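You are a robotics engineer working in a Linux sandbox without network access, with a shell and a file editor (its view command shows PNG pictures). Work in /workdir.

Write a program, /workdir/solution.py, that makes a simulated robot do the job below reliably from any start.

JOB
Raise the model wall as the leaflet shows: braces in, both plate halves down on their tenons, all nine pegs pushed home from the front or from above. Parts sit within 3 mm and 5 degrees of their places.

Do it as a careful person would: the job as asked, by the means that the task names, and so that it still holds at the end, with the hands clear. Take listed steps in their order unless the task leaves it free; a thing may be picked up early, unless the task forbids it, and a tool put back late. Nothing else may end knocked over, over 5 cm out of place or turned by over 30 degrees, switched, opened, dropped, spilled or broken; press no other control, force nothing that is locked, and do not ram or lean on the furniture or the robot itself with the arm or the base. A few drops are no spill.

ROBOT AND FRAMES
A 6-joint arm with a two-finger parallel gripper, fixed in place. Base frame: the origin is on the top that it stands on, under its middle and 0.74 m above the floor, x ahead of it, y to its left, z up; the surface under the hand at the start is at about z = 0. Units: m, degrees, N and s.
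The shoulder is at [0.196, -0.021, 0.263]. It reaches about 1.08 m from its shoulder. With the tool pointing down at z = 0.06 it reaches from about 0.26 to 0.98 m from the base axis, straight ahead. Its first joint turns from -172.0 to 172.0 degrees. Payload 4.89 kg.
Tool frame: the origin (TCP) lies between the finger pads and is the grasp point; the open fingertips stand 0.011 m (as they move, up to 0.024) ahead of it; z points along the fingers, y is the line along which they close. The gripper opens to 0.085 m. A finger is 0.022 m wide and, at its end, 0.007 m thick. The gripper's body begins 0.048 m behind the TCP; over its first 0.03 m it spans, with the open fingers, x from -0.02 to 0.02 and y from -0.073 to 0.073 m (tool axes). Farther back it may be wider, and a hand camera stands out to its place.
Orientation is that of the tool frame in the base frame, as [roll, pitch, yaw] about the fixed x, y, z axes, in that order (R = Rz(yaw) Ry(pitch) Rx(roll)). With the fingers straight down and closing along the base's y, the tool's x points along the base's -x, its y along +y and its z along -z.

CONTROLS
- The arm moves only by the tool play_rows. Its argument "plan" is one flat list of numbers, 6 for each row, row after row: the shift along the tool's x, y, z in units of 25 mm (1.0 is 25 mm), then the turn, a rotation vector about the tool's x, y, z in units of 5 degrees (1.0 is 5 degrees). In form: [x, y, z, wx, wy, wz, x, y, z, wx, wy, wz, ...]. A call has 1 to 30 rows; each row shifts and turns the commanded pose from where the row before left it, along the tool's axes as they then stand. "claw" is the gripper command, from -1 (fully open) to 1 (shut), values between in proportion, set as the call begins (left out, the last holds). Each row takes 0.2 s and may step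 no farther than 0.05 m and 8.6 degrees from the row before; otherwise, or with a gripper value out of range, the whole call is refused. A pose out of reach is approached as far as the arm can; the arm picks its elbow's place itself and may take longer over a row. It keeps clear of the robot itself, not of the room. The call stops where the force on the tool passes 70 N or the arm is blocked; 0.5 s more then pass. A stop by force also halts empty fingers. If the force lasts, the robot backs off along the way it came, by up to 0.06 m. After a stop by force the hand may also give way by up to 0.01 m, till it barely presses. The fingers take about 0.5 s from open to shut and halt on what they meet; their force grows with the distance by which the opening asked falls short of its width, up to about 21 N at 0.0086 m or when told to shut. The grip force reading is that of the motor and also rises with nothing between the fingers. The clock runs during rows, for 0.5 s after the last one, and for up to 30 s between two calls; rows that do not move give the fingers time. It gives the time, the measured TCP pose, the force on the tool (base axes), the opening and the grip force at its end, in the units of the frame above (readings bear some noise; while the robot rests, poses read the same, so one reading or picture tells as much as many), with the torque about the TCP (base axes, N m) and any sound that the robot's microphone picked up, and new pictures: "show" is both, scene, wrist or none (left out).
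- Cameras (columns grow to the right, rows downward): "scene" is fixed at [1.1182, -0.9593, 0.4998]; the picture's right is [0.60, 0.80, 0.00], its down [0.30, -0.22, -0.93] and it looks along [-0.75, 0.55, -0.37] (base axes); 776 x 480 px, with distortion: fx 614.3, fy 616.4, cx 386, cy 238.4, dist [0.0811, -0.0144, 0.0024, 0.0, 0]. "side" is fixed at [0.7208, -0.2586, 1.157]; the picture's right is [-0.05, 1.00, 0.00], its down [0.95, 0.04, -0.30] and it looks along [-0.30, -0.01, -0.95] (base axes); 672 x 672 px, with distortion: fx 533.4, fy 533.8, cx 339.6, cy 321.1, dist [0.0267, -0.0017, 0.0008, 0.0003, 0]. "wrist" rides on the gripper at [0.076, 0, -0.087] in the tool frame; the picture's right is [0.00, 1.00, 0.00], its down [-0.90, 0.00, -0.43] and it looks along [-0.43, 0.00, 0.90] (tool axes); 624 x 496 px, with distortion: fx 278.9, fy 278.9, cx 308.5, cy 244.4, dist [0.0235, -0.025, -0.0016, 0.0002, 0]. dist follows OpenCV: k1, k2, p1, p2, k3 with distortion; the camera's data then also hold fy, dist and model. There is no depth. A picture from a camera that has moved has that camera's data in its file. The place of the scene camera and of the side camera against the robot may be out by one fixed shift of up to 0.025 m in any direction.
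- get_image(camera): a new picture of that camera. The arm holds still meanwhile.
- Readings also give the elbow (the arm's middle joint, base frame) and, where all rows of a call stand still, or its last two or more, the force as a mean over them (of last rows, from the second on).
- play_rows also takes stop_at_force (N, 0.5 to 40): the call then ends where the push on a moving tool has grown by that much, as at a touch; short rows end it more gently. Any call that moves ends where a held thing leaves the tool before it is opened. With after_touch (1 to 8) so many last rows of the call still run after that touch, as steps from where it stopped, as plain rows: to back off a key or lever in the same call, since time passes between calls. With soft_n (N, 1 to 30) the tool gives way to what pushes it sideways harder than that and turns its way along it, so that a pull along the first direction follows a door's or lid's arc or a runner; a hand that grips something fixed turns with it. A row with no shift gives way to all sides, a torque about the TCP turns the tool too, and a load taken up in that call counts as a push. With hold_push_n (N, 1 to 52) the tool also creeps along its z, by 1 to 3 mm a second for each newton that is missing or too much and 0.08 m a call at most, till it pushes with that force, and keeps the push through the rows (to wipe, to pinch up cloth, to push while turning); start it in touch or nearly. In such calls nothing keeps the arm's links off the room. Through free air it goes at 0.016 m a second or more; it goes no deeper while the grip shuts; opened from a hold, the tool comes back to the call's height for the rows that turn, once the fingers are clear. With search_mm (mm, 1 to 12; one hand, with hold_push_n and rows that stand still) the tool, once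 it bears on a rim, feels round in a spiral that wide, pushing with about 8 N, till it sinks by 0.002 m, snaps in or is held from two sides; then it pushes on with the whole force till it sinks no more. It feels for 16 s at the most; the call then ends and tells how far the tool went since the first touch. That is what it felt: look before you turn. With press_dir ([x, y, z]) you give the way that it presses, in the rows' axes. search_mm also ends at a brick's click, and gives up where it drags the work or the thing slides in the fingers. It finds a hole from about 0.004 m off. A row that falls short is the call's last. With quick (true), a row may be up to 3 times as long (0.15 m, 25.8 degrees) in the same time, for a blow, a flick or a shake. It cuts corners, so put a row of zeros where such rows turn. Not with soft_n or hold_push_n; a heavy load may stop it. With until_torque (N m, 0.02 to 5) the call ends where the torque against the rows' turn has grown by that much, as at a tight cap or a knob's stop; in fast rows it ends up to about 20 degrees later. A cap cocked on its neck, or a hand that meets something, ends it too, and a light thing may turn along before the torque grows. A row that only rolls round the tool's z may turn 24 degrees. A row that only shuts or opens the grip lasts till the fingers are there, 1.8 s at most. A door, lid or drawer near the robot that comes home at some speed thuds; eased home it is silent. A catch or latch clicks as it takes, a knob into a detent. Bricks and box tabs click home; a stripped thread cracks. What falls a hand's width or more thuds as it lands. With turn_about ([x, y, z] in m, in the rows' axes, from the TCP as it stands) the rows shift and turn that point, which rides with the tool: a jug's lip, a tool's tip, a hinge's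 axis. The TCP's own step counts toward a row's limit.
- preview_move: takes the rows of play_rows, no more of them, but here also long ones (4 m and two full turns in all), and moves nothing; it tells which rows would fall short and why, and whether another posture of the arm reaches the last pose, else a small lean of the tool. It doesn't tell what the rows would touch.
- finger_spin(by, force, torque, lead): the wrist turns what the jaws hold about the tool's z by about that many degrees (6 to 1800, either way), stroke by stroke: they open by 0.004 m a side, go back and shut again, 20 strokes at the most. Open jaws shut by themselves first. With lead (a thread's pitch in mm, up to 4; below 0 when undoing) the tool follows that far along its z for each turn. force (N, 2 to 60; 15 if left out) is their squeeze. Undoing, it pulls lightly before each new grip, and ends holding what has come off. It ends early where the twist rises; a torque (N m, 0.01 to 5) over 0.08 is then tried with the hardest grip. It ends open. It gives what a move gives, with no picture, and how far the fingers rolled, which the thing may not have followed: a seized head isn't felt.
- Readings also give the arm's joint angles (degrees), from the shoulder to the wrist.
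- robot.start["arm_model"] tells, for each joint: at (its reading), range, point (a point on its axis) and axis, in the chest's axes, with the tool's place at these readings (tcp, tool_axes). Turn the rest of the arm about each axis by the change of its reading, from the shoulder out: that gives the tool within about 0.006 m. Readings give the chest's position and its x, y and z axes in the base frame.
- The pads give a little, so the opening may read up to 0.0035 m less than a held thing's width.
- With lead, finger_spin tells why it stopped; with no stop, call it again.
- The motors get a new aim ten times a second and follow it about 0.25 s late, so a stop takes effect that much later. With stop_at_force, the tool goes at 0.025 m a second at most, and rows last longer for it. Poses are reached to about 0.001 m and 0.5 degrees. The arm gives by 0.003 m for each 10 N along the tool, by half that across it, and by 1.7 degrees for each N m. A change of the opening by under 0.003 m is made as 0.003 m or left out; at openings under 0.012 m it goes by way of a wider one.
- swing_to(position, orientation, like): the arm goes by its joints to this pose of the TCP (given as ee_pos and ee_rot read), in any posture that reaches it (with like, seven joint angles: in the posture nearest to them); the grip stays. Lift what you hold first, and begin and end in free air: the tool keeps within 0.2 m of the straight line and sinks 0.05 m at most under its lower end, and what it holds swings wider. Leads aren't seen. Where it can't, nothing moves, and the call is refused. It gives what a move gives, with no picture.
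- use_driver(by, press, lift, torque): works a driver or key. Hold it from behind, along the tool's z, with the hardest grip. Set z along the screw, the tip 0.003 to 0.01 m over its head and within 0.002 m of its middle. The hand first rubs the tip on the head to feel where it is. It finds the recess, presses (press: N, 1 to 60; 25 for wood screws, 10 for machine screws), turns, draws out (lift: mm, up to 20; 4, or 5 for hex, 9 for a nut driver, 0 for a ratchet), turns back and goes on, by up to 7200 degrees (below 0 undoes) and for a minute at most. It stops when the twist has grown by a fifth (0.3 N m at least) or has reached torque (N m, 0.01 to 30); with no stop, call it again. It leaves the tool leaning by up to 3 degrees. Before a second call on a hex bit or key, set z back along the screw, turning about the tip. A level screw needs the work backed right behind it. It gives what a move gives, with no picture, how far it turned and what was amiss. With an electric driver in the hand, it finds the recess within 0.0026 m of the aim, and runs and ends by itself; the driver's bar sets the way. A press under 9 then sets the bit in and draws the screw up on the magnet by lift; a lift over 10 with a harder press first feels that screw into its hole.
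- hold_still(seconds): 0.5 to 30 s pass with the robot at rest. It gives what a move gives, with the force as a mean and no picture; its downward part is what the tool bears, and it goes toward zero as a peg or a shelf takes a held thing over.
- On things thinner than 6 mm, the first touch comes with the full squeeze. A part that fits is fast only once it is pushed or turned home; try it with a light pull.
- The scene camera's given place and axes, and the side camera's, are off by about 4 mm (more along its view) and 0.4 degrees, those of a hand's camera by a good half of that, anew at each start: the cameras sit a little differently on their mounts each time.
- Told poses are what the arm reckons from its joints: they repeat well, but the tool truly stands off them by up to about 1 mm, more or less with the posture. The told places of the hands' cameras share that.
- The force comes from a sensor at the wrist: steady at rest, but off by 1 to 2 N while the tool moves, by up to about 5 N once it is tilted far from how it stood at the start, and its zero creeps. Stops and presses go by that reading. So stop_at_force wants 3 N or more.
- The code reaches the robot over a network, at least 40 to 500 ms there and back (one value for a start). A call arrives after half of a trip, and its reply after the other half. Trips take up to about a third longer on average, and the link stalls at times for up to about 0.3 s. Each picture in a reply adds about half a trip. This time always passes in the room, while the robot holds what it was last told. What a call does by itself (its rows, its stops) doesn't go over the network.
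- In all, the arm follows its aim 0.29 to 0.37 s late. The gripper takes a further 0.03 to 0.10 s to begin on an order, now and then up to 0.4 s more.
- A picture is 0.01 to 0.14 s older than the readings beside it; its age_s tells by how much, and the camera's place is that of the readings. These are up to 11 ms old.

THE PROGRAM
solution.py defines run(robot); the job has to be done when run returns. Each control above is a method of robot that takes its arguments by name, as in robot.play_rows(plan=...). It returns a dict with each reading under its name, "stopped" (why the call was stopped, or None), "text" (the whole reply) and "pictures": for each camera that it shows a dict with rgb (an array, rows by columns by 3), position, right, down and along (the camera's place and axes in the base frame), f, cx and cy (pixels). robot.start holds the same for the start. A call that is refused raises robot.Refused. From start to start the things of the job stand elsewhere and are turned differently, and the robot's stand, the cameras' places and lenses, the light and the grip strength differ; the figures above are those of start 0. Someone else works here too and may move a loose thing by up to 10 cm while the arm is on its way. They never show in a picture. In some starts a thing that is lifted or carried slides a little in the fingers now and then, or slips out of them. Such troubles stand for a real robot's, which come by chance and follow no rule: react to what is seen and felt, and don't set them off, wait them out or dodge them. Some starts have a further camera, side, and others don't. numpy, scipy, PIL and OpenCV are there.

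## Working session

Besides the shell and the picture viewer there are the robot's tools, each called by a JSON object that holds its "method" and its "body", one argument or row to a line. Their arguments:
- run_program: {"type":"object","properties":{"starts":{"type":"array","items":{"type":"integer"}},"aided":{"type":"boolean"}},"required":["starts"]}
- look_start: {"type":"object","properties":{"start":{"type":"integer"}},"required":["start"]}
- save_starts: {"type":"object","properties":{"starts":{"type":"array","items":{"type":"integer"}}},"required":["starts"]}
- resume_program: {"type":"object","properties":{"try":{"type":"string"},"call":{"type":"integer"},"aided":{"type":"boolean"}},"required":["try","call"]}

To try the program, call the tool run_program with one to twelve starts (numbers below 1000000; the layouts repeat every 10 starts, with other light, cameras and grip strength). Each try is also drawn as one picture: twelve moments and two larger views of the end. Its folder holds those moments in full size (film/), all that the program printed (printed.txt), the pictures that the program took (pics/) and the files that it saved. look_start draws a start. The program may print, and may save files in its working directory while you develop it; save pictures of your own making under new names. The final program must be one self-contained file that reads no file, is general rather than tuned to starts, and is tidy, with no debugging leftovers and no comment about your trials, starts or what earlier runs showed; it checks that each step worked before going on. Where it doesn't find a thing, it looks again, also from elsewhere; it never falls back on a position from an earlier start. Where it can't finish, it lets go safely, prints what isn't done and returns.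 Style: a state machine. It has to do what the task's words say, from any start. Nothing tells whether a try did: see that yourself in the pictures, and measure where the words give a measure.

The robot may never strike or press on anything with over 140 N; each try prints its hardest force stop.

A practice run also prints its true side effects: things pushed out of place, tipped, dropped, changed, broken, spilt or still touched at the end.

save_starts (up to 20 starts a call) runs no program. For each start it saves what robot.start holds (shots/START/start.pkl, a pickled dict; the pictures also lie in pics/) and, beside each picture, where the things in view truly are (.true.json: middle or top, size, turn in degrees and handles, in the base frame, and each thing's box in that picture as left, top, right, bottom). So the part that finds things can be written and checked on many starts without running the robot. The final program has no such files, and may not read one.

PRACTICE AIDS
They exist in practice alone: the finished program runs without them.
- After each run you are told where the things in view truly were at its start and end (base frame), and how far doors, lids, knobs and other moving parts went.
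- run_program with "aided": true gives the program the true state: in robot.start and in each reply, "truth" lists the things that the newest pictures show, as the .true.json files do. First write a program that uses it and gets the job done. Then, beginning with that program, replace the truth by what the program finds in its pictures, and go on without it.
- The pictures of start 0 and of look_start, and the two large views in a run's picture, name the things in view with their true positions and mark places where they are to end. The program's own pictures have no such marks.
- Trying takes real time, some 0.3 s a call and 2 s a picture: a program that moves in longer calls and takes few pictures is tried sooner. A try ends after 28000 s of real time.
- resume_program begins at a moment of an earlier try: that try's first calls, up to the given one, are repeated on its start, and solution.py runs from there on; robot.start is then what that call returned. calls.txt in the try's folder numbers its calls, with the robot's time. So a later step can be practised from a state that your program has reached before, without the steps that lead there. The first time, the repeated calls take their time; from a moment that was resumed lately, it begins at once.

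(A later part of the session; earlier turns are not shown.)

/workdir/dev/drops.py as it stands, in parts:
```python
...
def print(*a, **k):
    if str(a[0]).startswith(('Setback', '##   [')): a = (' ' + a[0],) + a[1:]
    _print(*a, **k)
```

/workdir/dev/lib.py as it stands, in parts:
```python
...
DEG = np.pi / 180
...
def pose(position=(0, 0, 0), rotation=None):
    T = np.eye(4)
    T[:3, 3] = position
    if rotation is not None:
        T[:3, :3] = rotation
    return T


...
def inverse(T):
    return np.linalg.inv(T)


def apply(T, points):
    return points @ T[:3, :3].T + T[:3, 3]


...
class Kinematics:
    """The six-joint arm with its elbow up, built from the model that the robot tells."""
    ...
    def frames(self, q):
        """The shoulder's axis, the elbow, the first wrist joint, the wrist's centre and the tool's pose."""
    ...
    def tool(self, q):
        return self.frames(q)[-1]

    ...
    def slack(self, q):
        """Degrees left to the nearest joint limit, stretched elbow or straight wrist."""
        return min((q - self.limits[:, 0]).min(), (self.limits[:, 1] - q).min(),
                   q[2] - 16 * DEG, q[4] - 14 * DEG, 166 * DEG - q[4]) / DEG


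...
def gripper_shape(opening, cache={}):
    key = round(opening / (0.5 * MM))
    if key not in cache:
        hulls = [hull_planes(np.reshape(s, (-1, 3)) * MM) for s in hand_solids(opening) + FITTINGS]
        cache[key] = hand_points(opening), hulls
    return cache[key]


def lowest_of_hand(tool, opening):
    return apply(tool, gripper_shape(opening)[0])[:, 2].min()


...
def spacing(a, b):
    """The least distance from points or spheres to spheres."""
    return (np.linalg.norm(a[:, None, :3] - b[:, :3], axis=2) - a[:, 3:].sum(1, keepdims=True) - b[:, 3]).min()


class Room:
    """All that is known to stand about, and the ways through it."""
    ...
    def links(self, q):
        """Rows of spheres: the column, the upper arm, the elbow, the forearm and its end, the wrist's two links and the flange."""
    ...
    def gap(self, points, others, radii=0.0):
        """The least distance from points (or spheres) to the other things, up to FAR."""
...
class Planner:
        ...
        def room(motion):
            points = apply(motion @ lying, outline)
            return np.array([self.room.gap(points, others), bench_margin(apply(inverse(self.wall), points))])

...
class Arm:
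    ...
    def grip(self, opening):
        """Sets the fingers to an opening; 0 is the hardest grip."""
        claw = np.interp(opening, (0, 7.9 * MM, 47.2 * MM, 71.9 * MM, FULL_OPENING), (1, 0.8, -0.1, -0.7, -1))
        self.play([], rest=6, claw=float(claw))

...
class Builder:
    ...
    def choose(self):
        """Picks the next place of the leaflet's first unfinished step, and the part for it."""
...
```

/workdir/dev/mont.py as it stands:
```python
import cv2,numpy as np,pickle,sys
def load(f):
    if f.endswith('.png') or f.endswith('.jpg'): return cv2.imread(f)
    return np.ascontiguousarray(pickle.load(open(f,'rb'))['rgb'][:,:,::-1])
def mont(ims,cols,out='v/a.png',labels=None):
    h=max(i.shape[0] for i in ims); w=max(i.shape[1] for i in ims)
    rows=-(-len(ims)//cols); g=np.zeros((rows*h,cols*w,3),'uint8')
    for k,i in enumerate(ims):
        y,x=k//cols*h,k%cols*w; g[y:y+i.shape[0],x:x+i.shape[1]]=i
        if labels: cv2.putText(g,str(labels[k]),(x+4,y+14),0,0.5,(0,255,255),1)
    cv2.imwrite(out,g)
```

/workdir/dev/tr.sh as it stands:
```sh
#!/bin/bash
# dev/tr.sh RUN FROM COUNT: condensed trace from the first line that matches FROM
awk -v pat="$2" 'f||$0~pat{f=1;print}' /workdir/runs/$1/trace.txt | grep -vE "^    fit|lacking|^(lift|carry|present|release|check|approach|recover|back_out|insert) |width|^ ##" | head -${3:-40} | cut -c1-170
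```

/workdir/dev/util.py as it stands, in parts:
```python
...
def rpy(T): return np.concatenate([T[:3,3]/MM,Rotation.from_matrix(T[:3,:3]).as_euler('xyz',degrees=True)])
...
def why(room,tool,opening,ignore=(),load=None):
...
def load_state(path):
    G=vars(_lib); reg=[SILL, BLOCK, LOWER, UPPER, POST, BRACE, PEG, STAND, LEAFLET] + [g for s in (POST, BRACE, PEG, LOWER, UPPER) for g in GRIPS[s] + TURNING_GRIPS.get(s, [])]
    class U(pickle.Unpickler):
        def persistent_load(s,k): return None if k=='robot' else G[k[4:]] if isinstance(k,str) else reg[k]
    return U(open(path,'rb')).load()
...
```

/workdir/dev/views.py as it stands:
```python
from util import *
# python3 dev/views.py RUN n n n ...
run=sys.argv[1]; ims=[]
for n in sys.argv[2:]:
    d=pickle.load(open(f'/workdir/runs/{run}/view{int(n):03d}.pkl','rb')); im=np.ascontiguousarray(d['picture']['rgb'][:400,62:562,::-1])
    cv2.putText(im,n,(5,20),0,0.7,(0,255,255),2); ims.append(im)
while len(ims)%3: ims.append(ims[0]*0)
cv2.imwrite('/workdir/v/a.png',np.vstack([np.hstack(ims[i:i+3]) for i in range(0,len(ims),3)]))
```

```bash
cd /workdir; awk '/^carry \[the middle post\] call 120/{f=1} f' runs/032_start64/trace.txt | head -50 | cut -c1-420
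```

```text
carry [the middle post] call 120 t 301
    fit post held v[33] [-1.8 -0.   2.   0.1  0.2  0.3] s0.96 n149 
    fit wall v[33] [-0.4 -0.3 -0.4 -0.2  0.  -0.1] s0.94 n270 
present [the middle post] call 123 t 311
    fit post held v[34] [-0.1 -0.   0.   0.2  0.1  0.2] s0.96 n149 
    fit wall v[33, 34] [-0.4 -0.3 -0.2 -0.3  0.1 -0.2] s0.90 n519 
insert [the middle post] call 124 t 314
    feed 35.3 | 25.5:0,1,1 28.7:5,-2,14
    fit post held v[35] [ 0.1  0.  -0.1  0.   0.2 -0.1] s0.90 n120 
    lacking 0.7
release [the middle post] call 144 t 342
   ! 147 t: 348.5 | ee_pos: [0.3845, 0.0671, 0.1483] | ee_rot: [179.2, 45.0, 134.9] | ft_force: [1.0, -2.6, 1.1] | moment: [0.36, 0.2, 0.07] | grip_width: 0.0581 | gripper_force: 0.0 | joint angles: [13.5, 19.4, 0.0, 159.1, 206.7, 126.7, 48.8] | elbow: [0.1952, 0.0401, 0.664] | out of reach, approached as far as the arm can: row 4 (row 4: the arm would meet the robot's body; short by 0.004 m and 0.0 degrees) | joints
 Setback in release: out of reach
 ##   [the middle post] call 148, 8 s and 8 mm into the state, tool [ 22   1 134]
    lacking 0.7
recover [the middle post] call 148 t 350
   ! 151 t: 355.9 | ee_pos: [0.3838, 0.0675, 0.1488] | ee_rot: [179.2, 45.0, 134.9] | ft_force: [0.9, -1.5, 0.9] | moment: [0.25, 0.18, -0.01] | grip_width: 0.0733 | gripper_force: 0.1 | joint angles: [13.6, 19.2, 0.0, 159.2, 206.6, 126.7, 48.9] | elbow: [0.1941, 0.0399, 0.6639] | out of reach, approached as far as the arm can: row 3 (row 3: the arm would meet the robot's body; short by 0.004 m and 0.0 degrees) | joi
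 Setback in recover: out of reach
 ##   [the middle post] call 152, 7 s and 8 mm into the state, tool [ 27   1 140]
recover [the middle post] call 152 t 358
   ! 155 t: 363.0 | ee_pos: [0.3843, 0.0674, 0.1485] | ee_rot: [179.2, 45.0, 134.8] | ft_force: [2.2, -2.0, 0.6] | moment: [0.26, 0.28, -0.05] | grip_width: 0.0851 | gripper_force: 0.0 | joint angles: [13.6, 19.3, 0.0, 159.1, 206.7, 126.7, 48.9] | elbow: [0.195, 0.0398, 0.6639] | out of reach, approached as far as the arm can: row 2 (row 2: the arm would meet the robot's body; short by 0.004 m and 0.0 degrees) | join
 Setback in recover: out of reach
 ##   [the middle post] call 156, 7 s and 1 mm into the state, tool [ 28   1 140]
recover [the middle post] call 156 t 365
   ! 159 t: 369.9 | ee_pos: [0.3845, 0.067, 0.1479] | ee_rot: [179.2, 45.0, 134.9] | ft_force: [1.1, -2.0, 1.0] | moment: [0.3, 0.21, 0.02] | grip_width: 0.0851 | gripper_force: 0.1 | joint angles: [13.5, 19.6, 0.0, 159.1, 207.0, 126.6, 48.7] | elbow: [0.1971, 0.04, 0.6632] | out of reach, approached as far as the arm can: row 2 (row 2: the arm would meet the robot's body; short by 0.005 m and 0.0 degrees) | joints a
 Setback in recover: out of reach
 ##   [the middle post] call 160, 7 s and 1 mm into the state, tool [ 27   1 139]
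recover [the middle post] call 160 t 372
   ! 163 t: 376.7 | ee_pos: [0.3847, 0.0668, 0.1477] | ee_rot: [179.2, 45.0, 134.9] | ft_force: [0.7, -1.6, 1.7] | moment: [0.3, 0.22, 0.02] | grip_width: 0.0851 | gripper_force: 0.1 | joint angles: [13.4, 19.7, 0.0, 159.2, 207.1, 126.6, 48.7] | elbow: [0.1969, 0.04, 0.663] | out of reach, approached as far as the arm can: row 2 (row 2: the arm would meet the robot's body; short by 0.005 m and 0.0 degrees) | joints a
 Setback in recover: out of reach
 ##   [the middle post] call 164, 7 s and 1 mm into the state, tool [ 28   1 140]
recover [the middle post] call 164 t 378
   ! 167 t: 383.5 | ee_pos: [0.3846, 0.0668, 0.1476] | ee_rot: [179.2, 45.0, 134.9] | ft_force: [0.3, -1.6, 1.0] | moment: [0.26, 0.13, 0.05] | grip_width: 0.0851 | gripper_force: 0.0 | joint angles: [13.4, 19.7, 0.0, 159.2, 207.2, 126.6, 48.6] | elbow: [0.1981, 0.04, 0.663] | out of reach, approached as far as the arm can: row 2 (row 2: the arm would meet the robot's body; short by 0.005 m and 0.0 degrees) | joints 
 Setback in recover: out of reach
 ##   [the middle post] call 168, 7 s and 0 mm into the state, tool [ 27   1 140]
recover [the middle post] call 168 t 385
   ! 171 t: 390.3 | ee_pos: [0.3848, 0.0667, 0.1476] | ee_rot: [179.2, 45.0, 134.9] | ft_force: [0.6, -1.9, 0.7] | moment: [0.27, 0.14, 0.05] | grip_width: 0.0851 | gripper_force: 0.0 | joint angles: [13.4, 19.7, 0.0, 159.2, 207.1, 126.6, 48.6] | elbow: [0.1971, 0.04, 0.6629] | out of reach, approached as far as the arm can: row 2 (row 2: the arm would meet the robot's body; short by 0.005 m and 0.0 degrees) | joints
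 Setback in recover: out of reach
 ##   [the middle post] call 172, 7 s and 1 mm into the state, tool [ 28   2 140]
recover [the middle post] call 172 t 392
   ! 175 t: 397.3 | ee_pos: [0.3848, 0.0658, 0.1469] | ee_rot: [179.2, 45.0, 134.9] | ft_force: [0.8, -1.4, 0.2] | moment: [0.19, 0.12, -0.01] | grip_width: 0.0851 | gripper_force: 0.0 | joint angles: [13.2, 20.0, 0.0, 159.2, 207.7, 126.5, 48.4] | elbow: [0.2001, 0.04, 0.662] | out of reach, approached as far as the arm can: row 2 (row 2: the arm would meet the robot's body; short by 0.006 m and 0.0 degrees) | joints
 Setback in recover: out of reach
 ##   [the middle post] call 176, 7 s and 0 mm into the state, tool [ 28   1 140]
recover [the middle post] call 176 t 399
   ! 179 t: 404.1 | ee_pos: [0.3853, 0.0663, 0.1469] | ee_rot: [179.2, 45.0, 134.9] | ft_force: [1.6, -1.9, 0.2] | moment: [0.23, 0.2, -0.02] | grip_width: 0.0851 | gripper_force: 0.1 | joint angles: [13.3, 20.0, 0.0, 159.1, 207.5, 126.6, 48.6] | elbow: [0.2, 0.04, 0.6622] | out of reach, approached as far as the arm can: row 2 (row 2: the arm would meet the robot's body; short by 0.006 m and 0.0 degrees) | joints al
 Setback in recover: out of reach
 ##   [the middle post] call 180, 7 s and 1 mm into the state, tool [ 28   1 140]
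recover [the middle post] call 180 t 406
   ! 183 t: 410.9 | ee_pos: [0.3846, 0.0664, 0.1475] | ee_rot: [179.2, 45.0, 134.9] | ft_force: [0.7, -1.8, 0.7] | moment: [0.27, 0.15, 0.03] | grip_width: 0.0851 | gripper_force: 0.1 | joint angles: [13.4, 19.8, 0.0, 159.2, 207.3, 126.6, 48.6] | elbow: [0.1978, 0.0401, 0.663] | out of reach, approached as far as the arm can: row 2 (row 2: the arm would meet the robot's body; short by 0.006 m and 0.0 degrees) | joint
 Setback in recover: out of reach
```

```bash
cd /workdir; export OMP_NUM_THREADS=1 OPENBLAS_NUM_THREADS=1; grep -hE "would meet|would fall|preview" runs/03[0-2]_*/trace.txt | grep -v "^   ! 1[5-9][0-9] t\|^   ! [23][0-9][0-9] t.*ee_pos: \[0.38" | cut -c1-330 | head -20; cat > dev/t50.py <<'EOF'
from util import *
s=pickle.load(open('shots/0/start.pkl','rb')); K=Kinematics(s); room=Room(K)
print(K.limits/DEG)
N='column upper elbow forearm end wrist1 wrist2 flange'.split()
for q in ([13.5, 19.4, 159.1, 206.7, 126.7, 48.8],[13.2, 20.0, 159.2, 207.7, 126.5, 48.4]):
    q=np.array(q)*DEG; L=room.links(q); T=K.tool(q); hand=apply(T,gripper_shape(.058)[0])
    print(np.round(T[:3,3],3),K.slack(q),[np.round(x,3) for x in K.frames(q)[1:4]])
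    print([(N[i],N[j],round(spacing(L[i],L[j])*1e3)) for i in range(8) for j in range(i+2,8) if spacing(L[i],L[j])<.04],[(N[i],round(spacing(hand,L[i])*1e3)) for i in range(5)],[(N[i],round(room.gap(L[i][:,:3],room.fixtures,L[i][:,3])*1e3)) for i in range(3,8)])
EOF
python3 dev/t50.py
```

```text
   ! 147 t: 348.5 | ee_pos: [0.3845, 0.0671, 0.1483] | ee_rot: [179.2, 45.0, 134.9] | ft_force: [1.0, -2.6, 1.1] | moment: [0.36, 0.2, 0.07] | grip_width: 0.0581 | gripper_force: 0.0 | joint angles: [13.5, 19.4, 0.0, 159.1, 206.7, 126.7, 48.8] | elbow: [0.1952, 0.0401, 0.664] | out of reach, approached as far as the arm can: row
[[-170.  170.]
 [ -95.  112.]
 [   2.  164.]
 [ -66.  273.]
 [-170.  170.]
 [-175.  175.]]
[0.385 0.067 0.148] 4.9 [array([0.197, 0.033, 0.664]), array([0.207, 0.035, 0.272]), array([0.262, 0.186, 0.319])]
[('column', 'forearm', 13), ('column', 'end', 9), ('column', 'wrist1', 9), ('upper', 'forearm', -2), ('upper', 'end', 35), ('upper', 'wrist1', 2), ('upper', 'wrist2', -5), ('forearm', 'wrist1', -95), ('forearm', 'wrist2', 24), ('end', 'wrist2', 20), ('end', 'flange', 39), ('wrist1', 'flange', -4)] [('column', 152), ('upper', 150), ('elbow', 330), ('forearm', 57), ('end', 45)] [('forearm', 40), ('end', 40), ('wrist1', 40), ('wrist2', 40), ('flange', 40)]
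[0.385 0.066 0.147] 4.800000000000007 [array([0.202, 0.033, 0.662]), array([0.207, 0.034, 0.27 ]), array([0.262, 0.185, 0.318])]
[('column', 'forearm', 12), ('column', 'end', 8), ('column', 'wrist1', 8), ('upper', 'forearm', -2), ('upper', 'end', 35), ('upper', 'wrist1', 1), ('upper', 'wrist2', -5), ('forearm', 'wrist1', -95), ('forearm', 'wrist2', 24), ('end', 'wrist2', 20), ('end', 'flange', 40), ('wrist1', 'flange', -4)] [('column', 152), ('upper', 150), ('elbow', 328), ('forearm', 57), ('end', 46)] [('forearm', 40), ('end', 40), ('wrist1', 40), ('wrist2', 40), ('flange', 40)]
```

```bash
cd /workdir; dev/tr.sh 032_start63 "DROP post" 30; grep -n -B12 -A6 "isn't where it was left" runs/032_start63/trace.txt | head -60 | cut -c1-170
```

```text
    DROP post at [ -8 -24 176  -6 -12  19]
 Setback in carry: dropped on purpose
search [the middle post] call 123 t 310
    find post v[33] ['[  -8   51   49 -166   76  -44] s0.70'] others [62.7 57.6 51.5 43.4] 3s
    find post v[34, 35] [] others [56.5 50.8 41.3 28. ] 4s
    find post v[36, 37, 38, 39] ['[ -6  45  54 179  76 -59] s0.96'] others [56.3 44.3 41.6 40.7] 8s
    find post v[40, 41] ['[  -5   46   51 -172   77  -49] s0.83'] others [54.3 41.7 34.  34. ] 4s
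choose [the middle post] call 141 t 360
shove [the middle post] call 141 t 360
 Setback in shove: no part for the middle post can be taken
search [the middle post] call 142 t 377
    find post v[42] ['[  -6   46   52 -177   76  -54] s0.95'] others [74.6 63.8 51.9 49.6] 3s
    find post v[43, 44] ['[  -5   46   47 -171   80  -48] s0.70'] others [50.3 42.  37.5 36. ] 4s
choose [the middle post] call 148 t 388
shove [the middle post] call 148 t 388
 Setback in shove: no part for the middle post can be taken
search [the middle post] call 149 t 405
    find post v[45] ['[  -6   46   52 -179   76  -57] s1.00', '[-165  227   22  -90    0   85] s0.45'] others [74.6 64.1 48.6 46.5] 3s
    find post v[46, 47] ['[  -5   45   51 -173   77  -50] s0.83'] others [47.8 43.4 38.  31.8] 4s
choose [the middle post] call 155 t 416
shove [the middle post] call 155 t 416
 Setback in shove: no part for the middle post can be taken
search [the middle post] call 156 t 432
    find post v[48] ['[ -6  46  51 175  77 -62] s0.91'] others [69.3 50.4 49.  46.9] 3s
    find post v[49, 50] ['[  -5   46   45 -168   81  -45] s0.71'] others [43.2 42.4 36.3 35.8] 4s
choose [the middle post] call 162 t 443
shove [the middle post] call 162 t 443
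 Setback in shove: no part for the middle post can be taken
search [the middle post] call 163 t 459
    find post v[51] ['[ -6  46  52 180  76 -57] s0.99'] others [70.9 62.2 50.5 49.2] 3s
300-    fit post v[89] [-0.3 -0.  -0.5 -0.8  0.2 -0.1] s0.68 n166 [-0.2  0.5 15.5 -0.8  0.2 -0.1]
301-    fit wall v[90] [-0.6 -0.4  0.5  0.4  0.   0.1] s0.84 n377 
302-    fit post v[90] [ 0.7  0.3 -0.5 -0.4 -0.1 -0. ] s0.62 n198 [ 0.6  0.5 -0.5 -0.4 -0.1  0. ]
303-    fit post v[90] [ 0.7 -0.1 -6.7 -0.6 -0.1 -0. ] s0.62 n210 [ 0.6  0.2  1.3 -0.6 -0.1  0. ]
304-    fit post v[90] [ 0.7  0.3  4.1 -0.5 -0.1  0.1] s0.69 n176 [ 0.6  0.7 20.1 -0.5 -0.1  0.1]
305-    lacking 20.1
306-search [the left post] call 304 t 820
307-    truth unmatched model post [-215.   -0.  114.] -90.0 nearest 20
308-choose [the left post] call 304 t 820
309-    job the left post [-215    0   65    0    0    0] cost 0.2  0s
310-approach [the left post] call 304 t 820
311-    fit post v[91] [-3.1 -0.1 -3.9 -0.  -0.  -1.6] s0.53 n248 [ 0.4  3.7 16.2 -0.6 -0.1 -1.5]
312: Setback in approach: the left post isn't where it was left
313- ##   [the left post] call 307, 9 s and 102 mm into the state, tool [-214  -58  192]
314-recover [the left post] call 307 t 829
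315-inspect [the left post] call 308 t 830
316-    fit wall v[92] [ 0.1 -0.   0.4  0.3  0.   0.1] s0.95 n429 
317-    fit post v[92] [-0.1  0.3 -0.3 -0.7  0.   0.2] s0.86 n192 [-0.1  0.6 -0.3 -0.7  0.   0.2]
318-    fit post v[92] [-0.  -0.4 -6.8 -0.2 -0.  -0.1] s0.60 n207 [-0.1 -0.3  1.2 -0.2  0.  -0.1]
--
321-    fit post v[93] [-0.   0.1 -0.2 -0.4 -0.1 -0.1] s0.63 n219 [-0.1  0.3 -0.2 -0.4 -0.1 -0.1]
322-    fit post v[93] [ 0.  -0.1 -7.2 -0.4 -0.1 -0.1] s0.64 n227 [-0.1  0.1  0.8 -0.4 -0.1 -0.1]
323-    fit post v[93] [-0.   0.2  4.9 -0.4 -0.2 -0. ] s0.70 n178 [-0.2  0.5 20.9 -0.4 -0.2  0. ]
324-    lacking 20.9
325-search [the left post] call 312 t 842
326-    fit lower v[94] [-0.3  0.9 -0.6  0.1 -0.1 -0.3] s0.83 n425 
327-    fit upper v[94] [-0.2  0.5 -0.   0.2  0.1 -0.1] s0.93 n343 
328-    truth unmatched model post [-215.   -0.  114.] -90.0 nearest 20
329-choose [the left post] call 314 t 846
330-    job the left post [-215    0   65    0    0    0] cost 0.2  0s
331-approach [the left post] call 314 t 846
332-    fit post v[95] [-2.9 -0.5 -3.6  0.   0.1 -1.3] s0.51 n250 [-0.6  3.5 17.3 -0.4 -0.2 -1.4]
333: Setback in approach: the left post isn't where it was left
334- ##   [the left post] call 317, 8 s and 120 mm into the state, tool [-215  -58  194]
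335-recover [the left post] call 317 t 854
336-inspect [the left post] call 318 t 856
337-    fit wall v[96] [-0.1 -0.   0.8  0.2 -0.   0. ] s0.95 n426 
338-    fit post v[96] [-0.1  0.  -0.6 -0.9  0.1  0.2] s0.89 n187 [ 0.   0.4 -0.6 -0.9  0.1  0.2]
339-    fit post v[96] [-0.1  0.  -8.5 -0.8  0.1  0.2] s0.83 n187 [ 0.   0.5 -0.6 -0.8  0.1  0.2]
--
342-    fit post v[97] [ 0.   0.2 -0.2 -0.4 -0.1 -0.1] s0.62 n213 [-0.1  0.4 -0.2 -0.4 -0.1 -0.1]
343-    fit post v[97] [ 0.  -0.1 -6.9 -0.5 -0.1 -0.1] s0.57 n223 [-0.1  0.2  1.1 -0.5 -0.1 -0.1]
344-    fit post v[97] [ 0.   0.2  4.8 -0.5 -0.2 -0. ] s0.68 n176 [-0.1  0.6 20.8 -0.5 -0.2  0. ]
345-    lacking 20.8
346-search [the left post] call 322 t 867
347-    fit lower v[98] [-0.3 -0.3  0.1 -0.  -0.   0.1] s0.82 n428 
348-    fit upper v[98] [ 0.2 -0.5  0.1  0.   0.1  0. ] s0.94 n339 
349-    truth unmatched model post [-215.   -0.  114.] -90.0 nearest 20
350-choose [the left post] call 324 t 872
351-    job the left post [-215    0   65    0    0    0] cost 0.2  0s
352-approach [the left post] call 324 t 872
353-    fit post v[99] [-2.4 -0.2 -1.4  0.   0.1 -1.6] s0.44 n252 [-0.3  3.  19.4 -0.4 -0.2 -1.6]
354: Setback in approach: the left post isn't where it was left
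355- ##   [the left post] call 327, 8 s and 121 mm into the state, tool [-215  -57  193]
356-recover [the left post] call 327 t 880
357-inspect [the left post] call 330 t 886
358-    fit wall v[101] [ 0.2  0.7  0.2  0.3  0.1 -0. ] s0.97 n474 
359-    fit post v[101] [-0.1 -1.5 -0.  -0.8 -0.   0.1] s0.89 n205 [-0.1 -1.2  0.  -0.8  0.   0.1]
360-    fit post v[101] [-0.2 -0.1 -6.6 -0.8  0.   0.2] s0.65 n201 [-0.1  0.3  1.4 -0.8  0.   0.2]
--
```

```bash
cd /workdir; export OMP_NUM_THREADS=1 OPENBLAS_NUM_THREADS=1; python3 dev/views.py 032_start63 42 43 44 90 92 93
```

```text
(no output)
```

View /workdir/v/a.png

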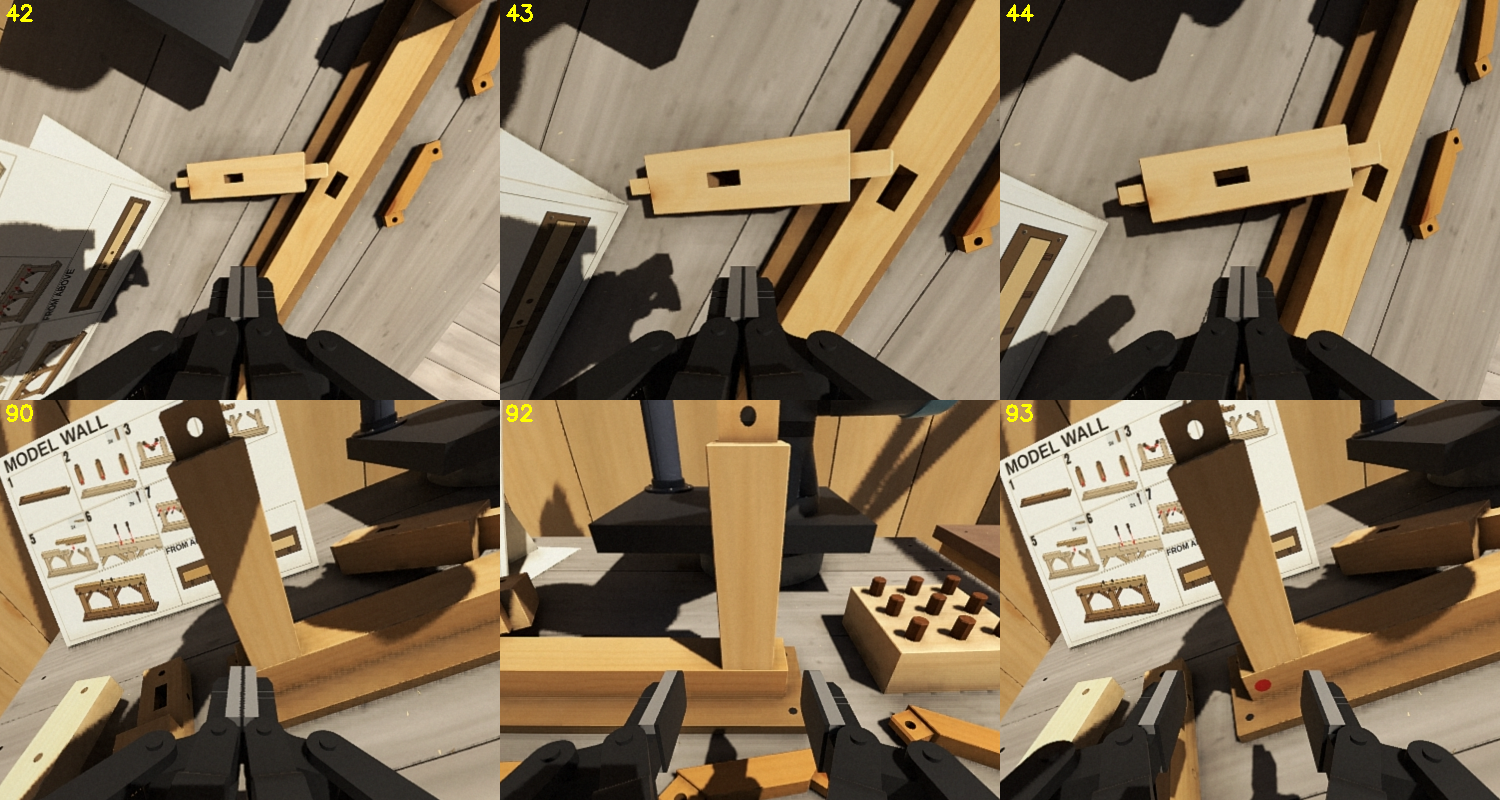

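```bash
cd /workdir; dev/tr.sh 032_start66 "DROP peg" 110 | cut -c1-150
```

```text
    DROP peg at [323 -93 176   0   0  37]
 Setback in carry: dropped on purpose
search [peg 1] call 403 t 774
    find peg v[94] ['[296 -53   7  -1  86  79] s0.80'] others [72.3 64.5 63.9 48.4] 2s
    find peg v[95, 96] ['[296 -53   5  10  84  90] s0.75'] others [55.2 47.7 46.3 40.1] 2s
choose [peg 1] call 409 t 784
    job peg 1 [ 417   11   50    0    0 -172] cost 1.4  2s
grasp [peg 1] call 412 t 796
    DROP peg at [288 -86 183  12   6 -85]
 Setback in carry: dropped on purpose
search [peg 1] call 421 t 812
    find peg v[99] ['[179 -70   6   4  84  11] s0.69', '[90 -4 50  0 84 18] s0.51'] others [59.9 44.5 36.9 35. ] 2s
    find peg v[100, 101] ['[180 -70   5  -8  84  -1] s0.87'] others [49.3 48.7 47.5  0. ] 2s
choose [peg 1] call 427 t 823
    job peg 1 [ 451   56   50    0    0 -171] cost 1.5  2s
grasp [peg 1] call 430 t 834
    feed 52.9 | 47.6:1,0,4 47.6:2,1,8 47.7:4,1,16
choose [peg 1] call 464 t 884
    job peg 2 [ 378    5   51    0    0 -171] cost 1.4  2s
grasp [peg 2] call 467 t 894
    feed 52.9 | 5.1:2,0,1 46.6:2,0,6 46.7:4,1,14
choose [peg 2] call 502 t 945
    job peg 3 [ 411   50   51    0    0 -172] cost 1.8  1s
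grasp [peg 3] call 505 t 953
    feed 53.9 | 15.4:-2,-2,0 20.2:0,-1,-1 42.4:-1,-1,0 52.2:0,-2,-3 54.5:0,-1,-1
choose [peg 3] call 539 t 1004
    job peg 4 [ 445   96   51    0    0 -172] cost 1.5  1s
grasp [peg 4] call 542 t 1013
    feed 53.4 | 16.8:2,-2,0 19.7:0,-1,0 24.4:0,0,1 26.3:0,-1,0 29.6:1,0,0 36.7:1,-2,1 39.5:0,-1,1 53.0:0,-3,3
choose [peg 4] call 577 t 1067
    job peg 5 [ 372   45   51    0    0 -172] cost 1.8  1s
grasp [peg 5] call 581 t 1080
    feed 53.2 | 17.1:2,0,0 25.0:0,0,1 30.2:1,0,0 35.3:0,-1,0 42.5:0,-2,1 45.2:0,0,1 46.9:1,-2,1 49.6:-1,-3,3 52.5:0,-4,5 53.5:0,-5,5
 Setback in check: peg 5 doesn't show where it belongs
inspect [peg 5] call 626 t 1152
search [peg 1] call 636 t 1169
choose [peg 1] call 638 t 1174
press [peg 3] call 638 t 1174
    feed 30.0 | 12.3:-1,-1,0 18.3:-1,-4,1 19.3:0,-8,0 20.7:-2,-11,2 21.3:-1,-16,3
choose [peg 3] call 653 t 1197
    job peg 6 [ 406   90   52    0    0 -172] cost 2.2  1s
grasp [peg 6] call 656 t 1206
    feed 53.3 | 24.8:1,0,-2 27.7:0,0,0 44.6:1,0,1 46.7:0,-2,2 49.1:-1,-3,3 51.0:0,-4,6 52.4:-1,-7,5 53.4:0,-10,5
choose [peg 6] call 692 t 1260
press [peg 6] call 692 t 1260
    feed 36.0 | 17.0:0,-2,0 23.1:0,-5,-1 24.1:0,-10,1 25.0:1,-15,4
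choose [peg 6] call 708 t 1282
    job peg 7 [ 366   84   51    0    0 -172] cost 2.3  0s
grasp [peg 7] call 711 t 1291
    DROP peg at [ 290 -101  200   21   42  -72]
 Setback in carry: dropped on purpose
search [peg 7] call 720 t 1309
    truth unmatched headed peg [ 262. -112.    5.] 95.0 nearest 56
choose [peg 7] call 722 t 1312
    job peg 7 [ 445   96   51    0    0 -171] cost 1.6  0s
grasp [peg 7] call 725 t 1318
 Setback in grasp: the fingers didn't close on the part
search [peg 7] call 730 t 1329
    find peg v[153] ['[ 269 -107    4   10   85   21] s0.86', '[235  37  24 131  60 -67] s0.49'] others [83.2 79.6 70.3 47.5] 1s
    find peg v[154, 155] ['[ 249 -113    5   18   85 -157] s0.77'] others [50.8 46.4 33.  32.5] 1s
choose [peg 7] call 736 t 1340
    job peg 7 [296 -53   7   0  85  80] cost 10.1 berth [ 445   96   74    0    0 -171] 1s
grasp [peg 7] call 739 t 1348
    feed 9.0 | 4.4:0,-2,3 4.4:3,0,10
restock [peg 7] call 747 t 1362
    feed 25.0 | 25.0:1,0,0
choose [peg 7] call 764 t 1388
    job peg 7 [ 445   96   51    0    0 -172] cost 2.3  0s
grasp [peg 7] call 767 t 1396
    feed 53.3 | 27.2:-1,0,-2 30.1:1,0,0 49.3:1,-2,1 51.4:-1,-2,3 53.1:0,-4,2
choose [peg 7] call 807 t 1454
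    job peg 8 [ 249 -113    6   -3   85 -177] cost 8.2 berth [ 377    5   72    0    0 -126] 2s
grasp [peg 8] call 810 t 1464
    feed 9.0 | 3.8:2,-1,3
 Setback in grasp: the fingers didn't close on the part
search [peg 8] call 818 t 1479
    find peg v[168] ['[ 253 -110    4  -10   86  171] s0.80', '[ 70  42  21  -3  88 -10] s0.56'] others [66.8 60.3 44.6 40.7] 3s
    find peg v[169, 170] ['[ 253 -111    6    5   84 -173] s0.79'] others [50.8 47.9 43.7  0. ] 2s
choose [peg 8] call 824 t 1488
    job peg 8 [ 253 -111    6   -3   85  179] cost 8.2 berth [ 377    5   72    0    0 -126] 2s
grasp [peg 8] call 827 t 1498
    feed 9.0 | 3.8:1,-2,4
 Setback in grasp: the fingers didn't close on the part
search [peg 8] call 833 t 1509
    find peg v[172, 173] [] others [0. 0. 0. 0.] 1s
    find peg v[174, 175, 176, 177] ['[ 255 -112    7   16   84 -171] s0.73', '[ 237 -108    6    5   83  179] s0.55'] others [41.9  0.   0.   0. ] 3s
    find peg v[178, 179] ['[ 256 -113    7   24   83 -163] s0.84'] others [56.  49.6  0.   0. ] 1s
choose [peg 8] call 851 t 1545
    job peg 9 [ 256 -113    6   -3   85  171] cost 8.9 berth [ 445   96   74    0    0 -172] 2s
grasp [peg 9] call 854 t 1554
    feed 9.0 | 5.5:-1,-2,6
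 Setback in grasp: the fingers didn't close on the part
search [peg 9] call 861 t 1566
    find peg v[181] ['[ 258 -113    6  -14   86  162] s0.77'] others [70.1  0.   0.   0. ] 2s
    find peg v[182, 183] ['[ 258 -114    7   -7   84  169] s0.83'] others [51.6 36.7  0.   0. ] 2s
choose [peg 9] call 867 t 1575
    job peg 9 [ 258 -114    6   -3   85  173] cost 9.1 berth [ 445   96   73    0    0 -171] 3s
grasp [peg 9] call 870 t 1585
    feed 9.0 | 3.7:-1,-2,4
 Setback in grasp: the fingers didn't close on the part
search [peg 9] call 878 t 1600
    find peg v[186] ['[ 265 -108    6   10   84 -174] s0.76'] others [58.8 48.8  0.   0. ] 1s
    find peg v[187, 188] ['[ 264 -109    8  -12   84  164] s0.79'] others [52.7 41.8  0.   0. ] 1s
choose [peg 9] call 884 t 1609
    job peg 8 [ 264 -109    6   -3   85  174] cost 10.2 berth [ 378    5   73    0    0 -127] 2s
grasp [peg 8] call 887 t 1620
    feed 9.0 | 3.6:1,-1,5
 Setback in grasp: the fingers didn't close on the part
search [peg 8] call 895 t 1634
    truth unmatched headed peg [ 284. -107.    5.] -4.0 nearest 122
```

```bash
cd /workdir; export OMP_NUM_THREADS=1 OPENBLAS_NUM_THREADS=1; awk '/^grasp \[peg 8\] call 810/{f=1} f' runs/032_start66/trace.txt | grep -E "width|^   !|Setback in (recover|lift|carry)" | cut -c1-330 | head -24; cat > dev/t51.py <<'EOF'
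from util import *
for f in sys.argv[1:]:
    b=load_state(f); W=b.bench.wall; b.choose(); j=b.job; T=j.part.pose@j.grip.taking
    print(f,np.round(rpy(inverse(W)@j.part.pose)),'grip',np.round(j.grip.taking[:3,3]*1e3,1),'z in part',np.round(j.grip.taking[:3,2],2),'tool z',np.round(T[:3,2],2),'y',np.round(T[:3,1],2),'open',j.opening,'low',round(lowest_of_hand(T,j.opening)*1e3,1),round(lowest_of_hand(T,.013)*1e3,1), 'part low',round(j.part.lowest*1e3,1))
EOF
python3 dev/t51.py runs/032_start66/state0{736,807,824,851,867,884}.pkl
```

```text
    width 0.0
    width 0.0
   ! 835 t: 1510.4 | ee_pos: [0.4598, -0.0381, 0.1121] | ee_rot: [-158.3, -9.4, 82.7] | ft_force: [-0.4, -1.5, -0.1] | moment: [0.21, -0.12, -0.08] | grip_width: 0.0 | gripper_force: 33.3 | joint angles: [-25.9, 16.9, 0.0, 122.0, 115.5, 88.5, 69.3] | elbow: [0.1741, -0.048, 0.6698] | joints allow a turn about the tool's z of: [1
    width 0.0
    width 0.0
    width 0.0
    width 0.0
    width 0.0
    width 0.0
    width 0.0
   ! 949 t: 1742.8 | ee_pos: [0.4631, 0.0093, 0.101] | ee_rot: [156.9, -2.9, -116.0] | ft_force: [-0.4, -1.6, 0.4] | moment: [0.21, -0.14, -0.11] | grip_width: 0.0 | gripper_force: 33.1 | joint angles: [-18.3, 18.5, 0.0, 122.1, 117.4, 89.6, -81.9] | elbow: [0.1898, -0.036, 0.6661] | joints allow a turn about the tool's z of: [25
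   ! 965 t: 1774.3 | ee_pos: [0.4397, -0.0031, 0.0325] | ee_rot: [-150.1, -5.7, 61.0] | ft_force: [1.2, -3.3, 5.9] | mean force: [-1.46, -3.02, 7.65] | moment: [0.28, -0.03, -0.11] | grip_width: 0.0 | gripper_force: 32.1 | joint angles: [-25.7, 27.6, 0.0, 125.2, 123.1, 83.4, 90.0] | elbow: [0.2411, -0.079, 0.6399] | joints allow
    width 0.0
   ! 966 t: 1775.7 | ee_pos: [0.4398, -0.0032, 0.0326] | ee_rot: [-150.1, -5.7, 61.0] | ft_force: [0.0, -2.5, 1.6] | mean force: [1.02, -3.15, 6.08] | moment: [0.3, -0.13, -0.15] | grip_width: 0.0 | gripper_force: 32.8 | joint angles: [-25.7, 27.6, 0.0, 125.2, 123.1, 83.4, 90.0] | elbow: [0.24, -0.079, 0.64] | joints allow a tur
 Setback in recover: the part slipped out of the fingers
    width 0.0
    width 0.0
    width 18.0
    width 13.3
runs/032_start66/state0736.pkl [296. -53.   7.  -0.  85.  80.] grip [-25.7  -7.1  14.3] z in part [ 0.93  0.26 -0.25] tool z [ 0.12 -0.28 -0.95] y [ 0.2   0.95 -0.25] open 0.027000000000000003 low 3.3 4.5 part low 0.0
runs/032_start66/state0807.pkl [ 249. -113.    6.   -3.   85. -177.] grip [-23.9  12.6  19.9] z in part [ 0.77 -0.41 -0.48] tool z [-0.45  0.38 -0.81] y [ 0.85 -0.09 -0.51] open 0.027000000000000003 low -0.9 2.2 part low 0.0
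runs/032_start66/state0824.pkl [ 253. -111.    6.   -3.   85.  179.] grip [-23.2  13.1  14.3] z in part [ 0.84 -0.48 -0.25] tool z [-0.48  0.17 -0.86] y [ 0.86 -0.09 -0.5 ] open 0.027000000000000003 low -1.1 1.9 part low 0.0
runs/032_start66/state0851.pkl [ 256. -113.    6.   -3.   85.  171.] grip [-23.2  13.1  14.3] z in part [ 0.84 -0.48 -0.25] tool z [-0.45  0.23 -0.86] y [-0.84  0.21  0.5 ] open 0.027000000000000003 low -1.1 1.9 part low 0.0
runs/032_start66/state0867.pkl [ 258. -114.    6.   -3.   85.  173.] grip [-23.9  12.6  19.9] z in part [ 0.77 -0.41 -0.48] tool z [-0.37  0.45 -0.81] y [-0.82  0.24  0.51] open 0.027000000000000003 low -0.9 2.2 part low 0.0
runs/032_start66/state0884.pkl [ 264. -109.    6.   -3.   85.  174.] grip [-23.9  12.6  19.9] z in part [ 0.77 -0.41 -0.48] tool z [-0.38  0.44 -0.81] y [ 0.83 -0.23 -0.51] open 0.027000000000000003 low -0.9 2.2 part low 0.0
```

```bash
cd /workdir; grep -E "^   ! " runs/032_start6[0-35-9]/trace.txt | grep -v "grip_width: 0.0 .*slip" | sed -E 's/\| (ee_rot|moment|gripper_force|joint angles|elbow|mean force)[^|]*//g' | cut -c1-260 | head -40; grep -n -B8 -A8 "! 835 t" runs/032_start66/trace.txt | cut -c1-150; sed -n '833,837p' runs/032_start66/calls.txt | cut -c1-300
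```

```text
runs/032_start60/trace.txt:   ! 95 t: 214.3 | ee_pos: [0.3995, -0.4642, 0.1886] | ft_force: [0.5, 0.8, 2.2] | grip_width: 0.0 | joints allow a turn about the tool's z of: [250.0, -100.0] | chest position: [-0.0001, 0.0001, 0.2631] | chest axes: [[1.0, 0.0, 0.0
runs/032_start60/trace.txt:   ! 599 t: 1165.2 | ee_pos: [0.4617, -0.2224, 0.2378] | ft_force: [-1.1, -4.5, 1.9] | grip_width: 0.0 | joints allow a turn about the tool's z of: [180.0, -170.0] | chest position: [-0.0001, 0.0001, 0.2631] | chest axes: [[1.0, 0.0,
runs/032_start63/trace.txt:   ! 30 t: 92.3 | ee_pos: [0.4125, -0.4069, 0.1116] | ft_force: [0.5, 1.7, -1.5] | grip_width: 0.0 | joints allow a turn about the tool's z of: [300.0, -40.0] | chest position: [-0.0001, -0.0001, 0.2629] | chest axes: [[1.0, 0.0, 0.0
runs/032_start66/trace.txt:   ! 121 t: 255.1 | ee_pos: [0.4985, -0.1104, 0.0756] | ft_force: [-0.5, -1.6, 0.2] | grip_width: 0.0 | joints allow a turn about the tool's z of: [150.0, -190.0] | chest position: [-0.0, -0.0001, 0.2631] | chest axes: [[1.0, 0.0, 0.
runs/032_start66/trace.txt:   ! 835 t: 1510.4 | ee_pos: [0.4598, -0.0381, 0.1121] | ft_force: [-0.4, -1.5, -0.1] | grip_width: 0.0 | joints allow a turn about the tool's z of: [100.0, -240.0] | chest position: [-0.0, -0.0001, 0.2631] | chest axes: [[1.0, 0.0, 
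runs/032_start66/trace.txt:   ! 949 t: 1742.8 | ee_pos: [0.4631, 0.0093, 0.101] | ft_force: [-0.4, -1.6, 0.4] | grip_width: 0.0 | joints allow a turn about the tool's z of: [250.0, -90.0] | chest position: [-0.0, -0.0001, 0.2631] | chest axes: [[1.0, 0.0, 0.0]
runs/032_start66/trace.txt:   ! 965 t: 1774.3 | ee_pos: [0.4397, -0.0031, 0.0325] | ft_force: [1.2, -3.3, 5.9] | grip_width: 0.0 | joints allow a turn about the tool's z of: [80.0, -260.0] | chest position: [-0.0, -0.0001, 0.2631] | chest axes: [
runs/032_start66/trace.txt:   ! 966 t: 1775.7 | ee_pos: [0.4398, -0.0032, 0.0326] | ft_force: [0.0, -2.5, 1.6] | grip_width: 0.0 | joints allow a turn about the tool's z of: [80.0, -260.0] | chest position: [-0.0, -0.0001, 0.2631] | chest axes: [[1.0, 
runs/032_start69/trace.txt:   ! 115 t: 227.7 | ee_pos: [0.5437, -0.0, 0.0816] | ft_force: [0.1, 0.7, -0.5] | grip_width: 0.0 | joints allow a turn about the tool's z of: [110.0, -230.0] | chest position: [0.0001, 0.0, 0.2629] | chest axes: [[1.0, 0.0, 0.0], [0
726-    fit peg v[171] [ 1.5 -0.7  0.5 -0.1  0.  -0.2] s0.72 n199 
727-grasp [peg 8] call 827 t 1498
728-    feed 9.0 | 3.8:1,-2,4
729- Setback in grasp: the fingers didn't close on the part
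730- ##   [peg 8] call 832, 9 s and 56 mm into the state, tool [ 239 -130   33]
731-    width 0.0
732-recover [peg 8] call 832 t 1508
733-search [peg 8] call 833 t 1509
734:   ! 835 t: 1510.4 | ee_pos: [0.4598, -0.0381, 0.1121] | ee_rot: [-158.3, -9.4, 82.7] | ft_force: [-0.4, -1.5, -0.1] | moment: [0.21, -0.12, -0.08
735-    fit block v[172] [-0.2  1.2  0.5  0.   0.3 -0.4] s1.00 n264 
736-    fit peg v[172, 173] [-2.1 -0.5  1.1  0.1 -0.2  0. ] s0.19 n264 
737-    fit peg v[172, 173] [-2.2 -1.2  1.1  0.1 -0.4 -0.1] s0.33 n232 
738-    fit peg v[172, 173] [-2.   0.8  1.1 -0.1 -0.2 -0.1] s0.21 n226 
739-    fit peg v[172, 173] [ 0.6 -2.6  1.1  0.1  0.  -0. ] s0.18 n264 
740-    fit peg v[172, 173] [-0.9 -1.4 -0.1  0.4 -0.3 -0.1] s0.08 n224 
741-    fit peg v[172, 173] [-0.1  2.5  1.   0.   0.  -0. ] s0.16 n264 
742-    fit peg v[172, 173] [ 1.5 -2.2  1.   0.   0.5 -0. ] s0.22 n226 
833 1508.9 s play_rows
834 1509.1 s preview_move
835 1510.4 s play_rows
836 1510.7 s preview_move
837 1515.3 s play_rows
```

```bash
cd /workdir; export OMP_NUM_THREADS=1 OPENBLAS_NUM_THREADS=1; grep -E "^   ! (835|949|965|966)" runs/032_start66/trace.txt | cut -c1-420;  cat > dev/t52.py <<'EOF'
from util import *
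b=load_state('runs/032_start66/state0833.pkl'); room=b.room; W=b.bench.wall; K=room.kinematics
print(why(room,b.arm.aim,0), rpy(inverse(W)@b.arm.aim))
N='column upper elbow forearm end wrist1 wrist2 flange'.split()
for q in ([-25.9, 16.9, 122.0, 115.5, 88.5, 69.3],[-18.3, 18.5, 122.1, 117.4, 89.6, -81.9]):
    q=np.array(q)*DEG; T=K.tool(q); print(why(room,T,0),rpy(inverse(W)@T)); L=room.links(q)
    print([(N[i],round(room.gap(L[i][:,:3],room.things,L[i][:,3])*1e3)) for i in range(1,8)],[np.round(apply(inverse(W),x)*1e3) for x in K.frames(q)[1:4]])
EOF
python3 dev/t52.py; grep -n -A3 -B3 "! 965" runs/032_start66/trace.txt | cut -c1-140
```

```text
   ! 835 t: 1510.4 | ee_pos: [0.4598, -0.0381, 0.1121] | ee_rot: [-158.3, -9.4, 82.7] | ft_force: [-0.4, -1.5, -0.1] | moment: [0.21, -0.12, -0.08] | grip_width: 0.0 | gripper_force: 33.3 | joint angles: [-25.9, 16.9, 0.0, 122.0, 115.5, 88.5, 69.3] | elbow: [0.1741, -0.048, 0.6698] | joints allow a turn about the tool's z of: [100.0, -240.0] | chest position: [-0.0, -0.0001, 0.2631] | chest axes: [[1.0, 0.0, 0.0], [0
   ! 949 t: 1742.8 | ee_pos: [0.4631, 0.0093, 0.101] | ee_rot: [156.9, -2.9, -116.0] | ft_force: [-0.4, -1.6, 0.4] | moment: [0.21, -0.14, -0.11] | grip_width: 0.0 | gripper_force: 33.1 | joint angles: [-18.3, 18.5, 0.0, 122.1, 117.4, 89.6, -81.9] | elbow: [0.1898, -0.036, 0.6661] | joints allow a turn about the tool's z of: [250.0, -90.0] | chest position: [-0.0, -0.0001, 0.2631] | chest axes: [[1.0, 0.0, 0.0], [0.0
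   ! 965 t: 1774.3 | ee_pos: [0.4397, -0.0031, 0.0325] | ee_rot: [-150.1, -5.7, 61.0] | ft_force: [1.2, -3.3, 5.9] | mean force: [-1.46, -3.02, 7.65] | moment: [0.28, -0.03, -0.11] | grip_width: 0.0 | gripper_force: 32.1 | joint angles: [-25.7, 27.6, 0.0, 125.2, 123.1, 83.4, 90.0] | elbow: [0.2411, -0.079, 0.6399] | joints allow a turn about the tool's z of: [80.0, -260.0] | chest position: [-0.0, -0.0001, 0.2631] | 
   ! 966 t: 1775.7 | ee_pos: [0.4398, -0.0032, 0.0326] | ee_rot: [-150.1, -5.7, 61.0] | ft_force: [0.0, -2.5, 1.6] | mean force: [1.02, -3.15, 6.08] | moment: [0.3, -0.13, -0.15] | grip_width: 0.0 | gripper_force: 32.8 | joint angles: [-25.7, 27.6, 0.0, 125.2, 123.1, 83.4, 90.0] | elbow: [0.24, -0.079, 0.64] | joints allow a turn about the tool's z of: [80.0, -260.0] | chest position: [-0.0, -0.0001, 0.2631] | chest 
([-22, 30, 121, 121, 92, 76], np.float64(7.5), [(np.float64(7.5), 'hand-block'), (np.float64(7.5), 'hand-brace')]) [ 240.286 -127.427   29.884 -149.98    -5.506   -9.012]
([-26, 17, 122, 115, 88, 69], 40.0, [(32.0, 'self'), (40.0, 'arm-block')]) [ 221.623 -140.464  112.355 -158.19    -9.385   -7.328]
[('upper', 40), ('elbow', 40), ('forearm', 40), ('end', 40), ('wrist1', 40), ('wrist2', 40), ('flange', 40)] [array([206., 147., 671.]), array([ 93., -84., 374.]), array([ 174., -225.,  334.])]
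([-18, 18, 122, 117, 90, -82], 40.0, [(32.0, 'self'), (40.0, 'arm-block')]) [ 269.462 -143.663  101.169  156.748   -2.876  154.112]
[('upper', 40), ('elbow', 40), ('forearm', 40), ('end', 40), ('wrist1', 40), ('wrist2', 40), ('flange', 40)] [array([217., 130., 667.]), array([ 139., -105.,  363.]), array([ 238., -235.,  323.])]
919-    fit peg v[210] [-0.5 -0.7 -1.2  0.  -0.  -0.5] s0.86 n160 
920-grasp [peg 9] call 960 t 1766
921-    feed 9.0 | 1.9:-2,0,2 3.2:-2,-4,6
922:   ! 965 t: 1774.3 | ee_pos: [0.4397, -0.0031, 0.0325] | ee_rot: [-150.1, -5.7, 61.0] | ft_force: [1.2, -3.3, 5.9] | mean force: [-1.46,
923- Setback in grasp: the fingers didn't close on the part
924- ##   [peg 9] call 965, 8 s and 57 mm into the state, tool [ 257 -120   32]
925-    width 0.0
```

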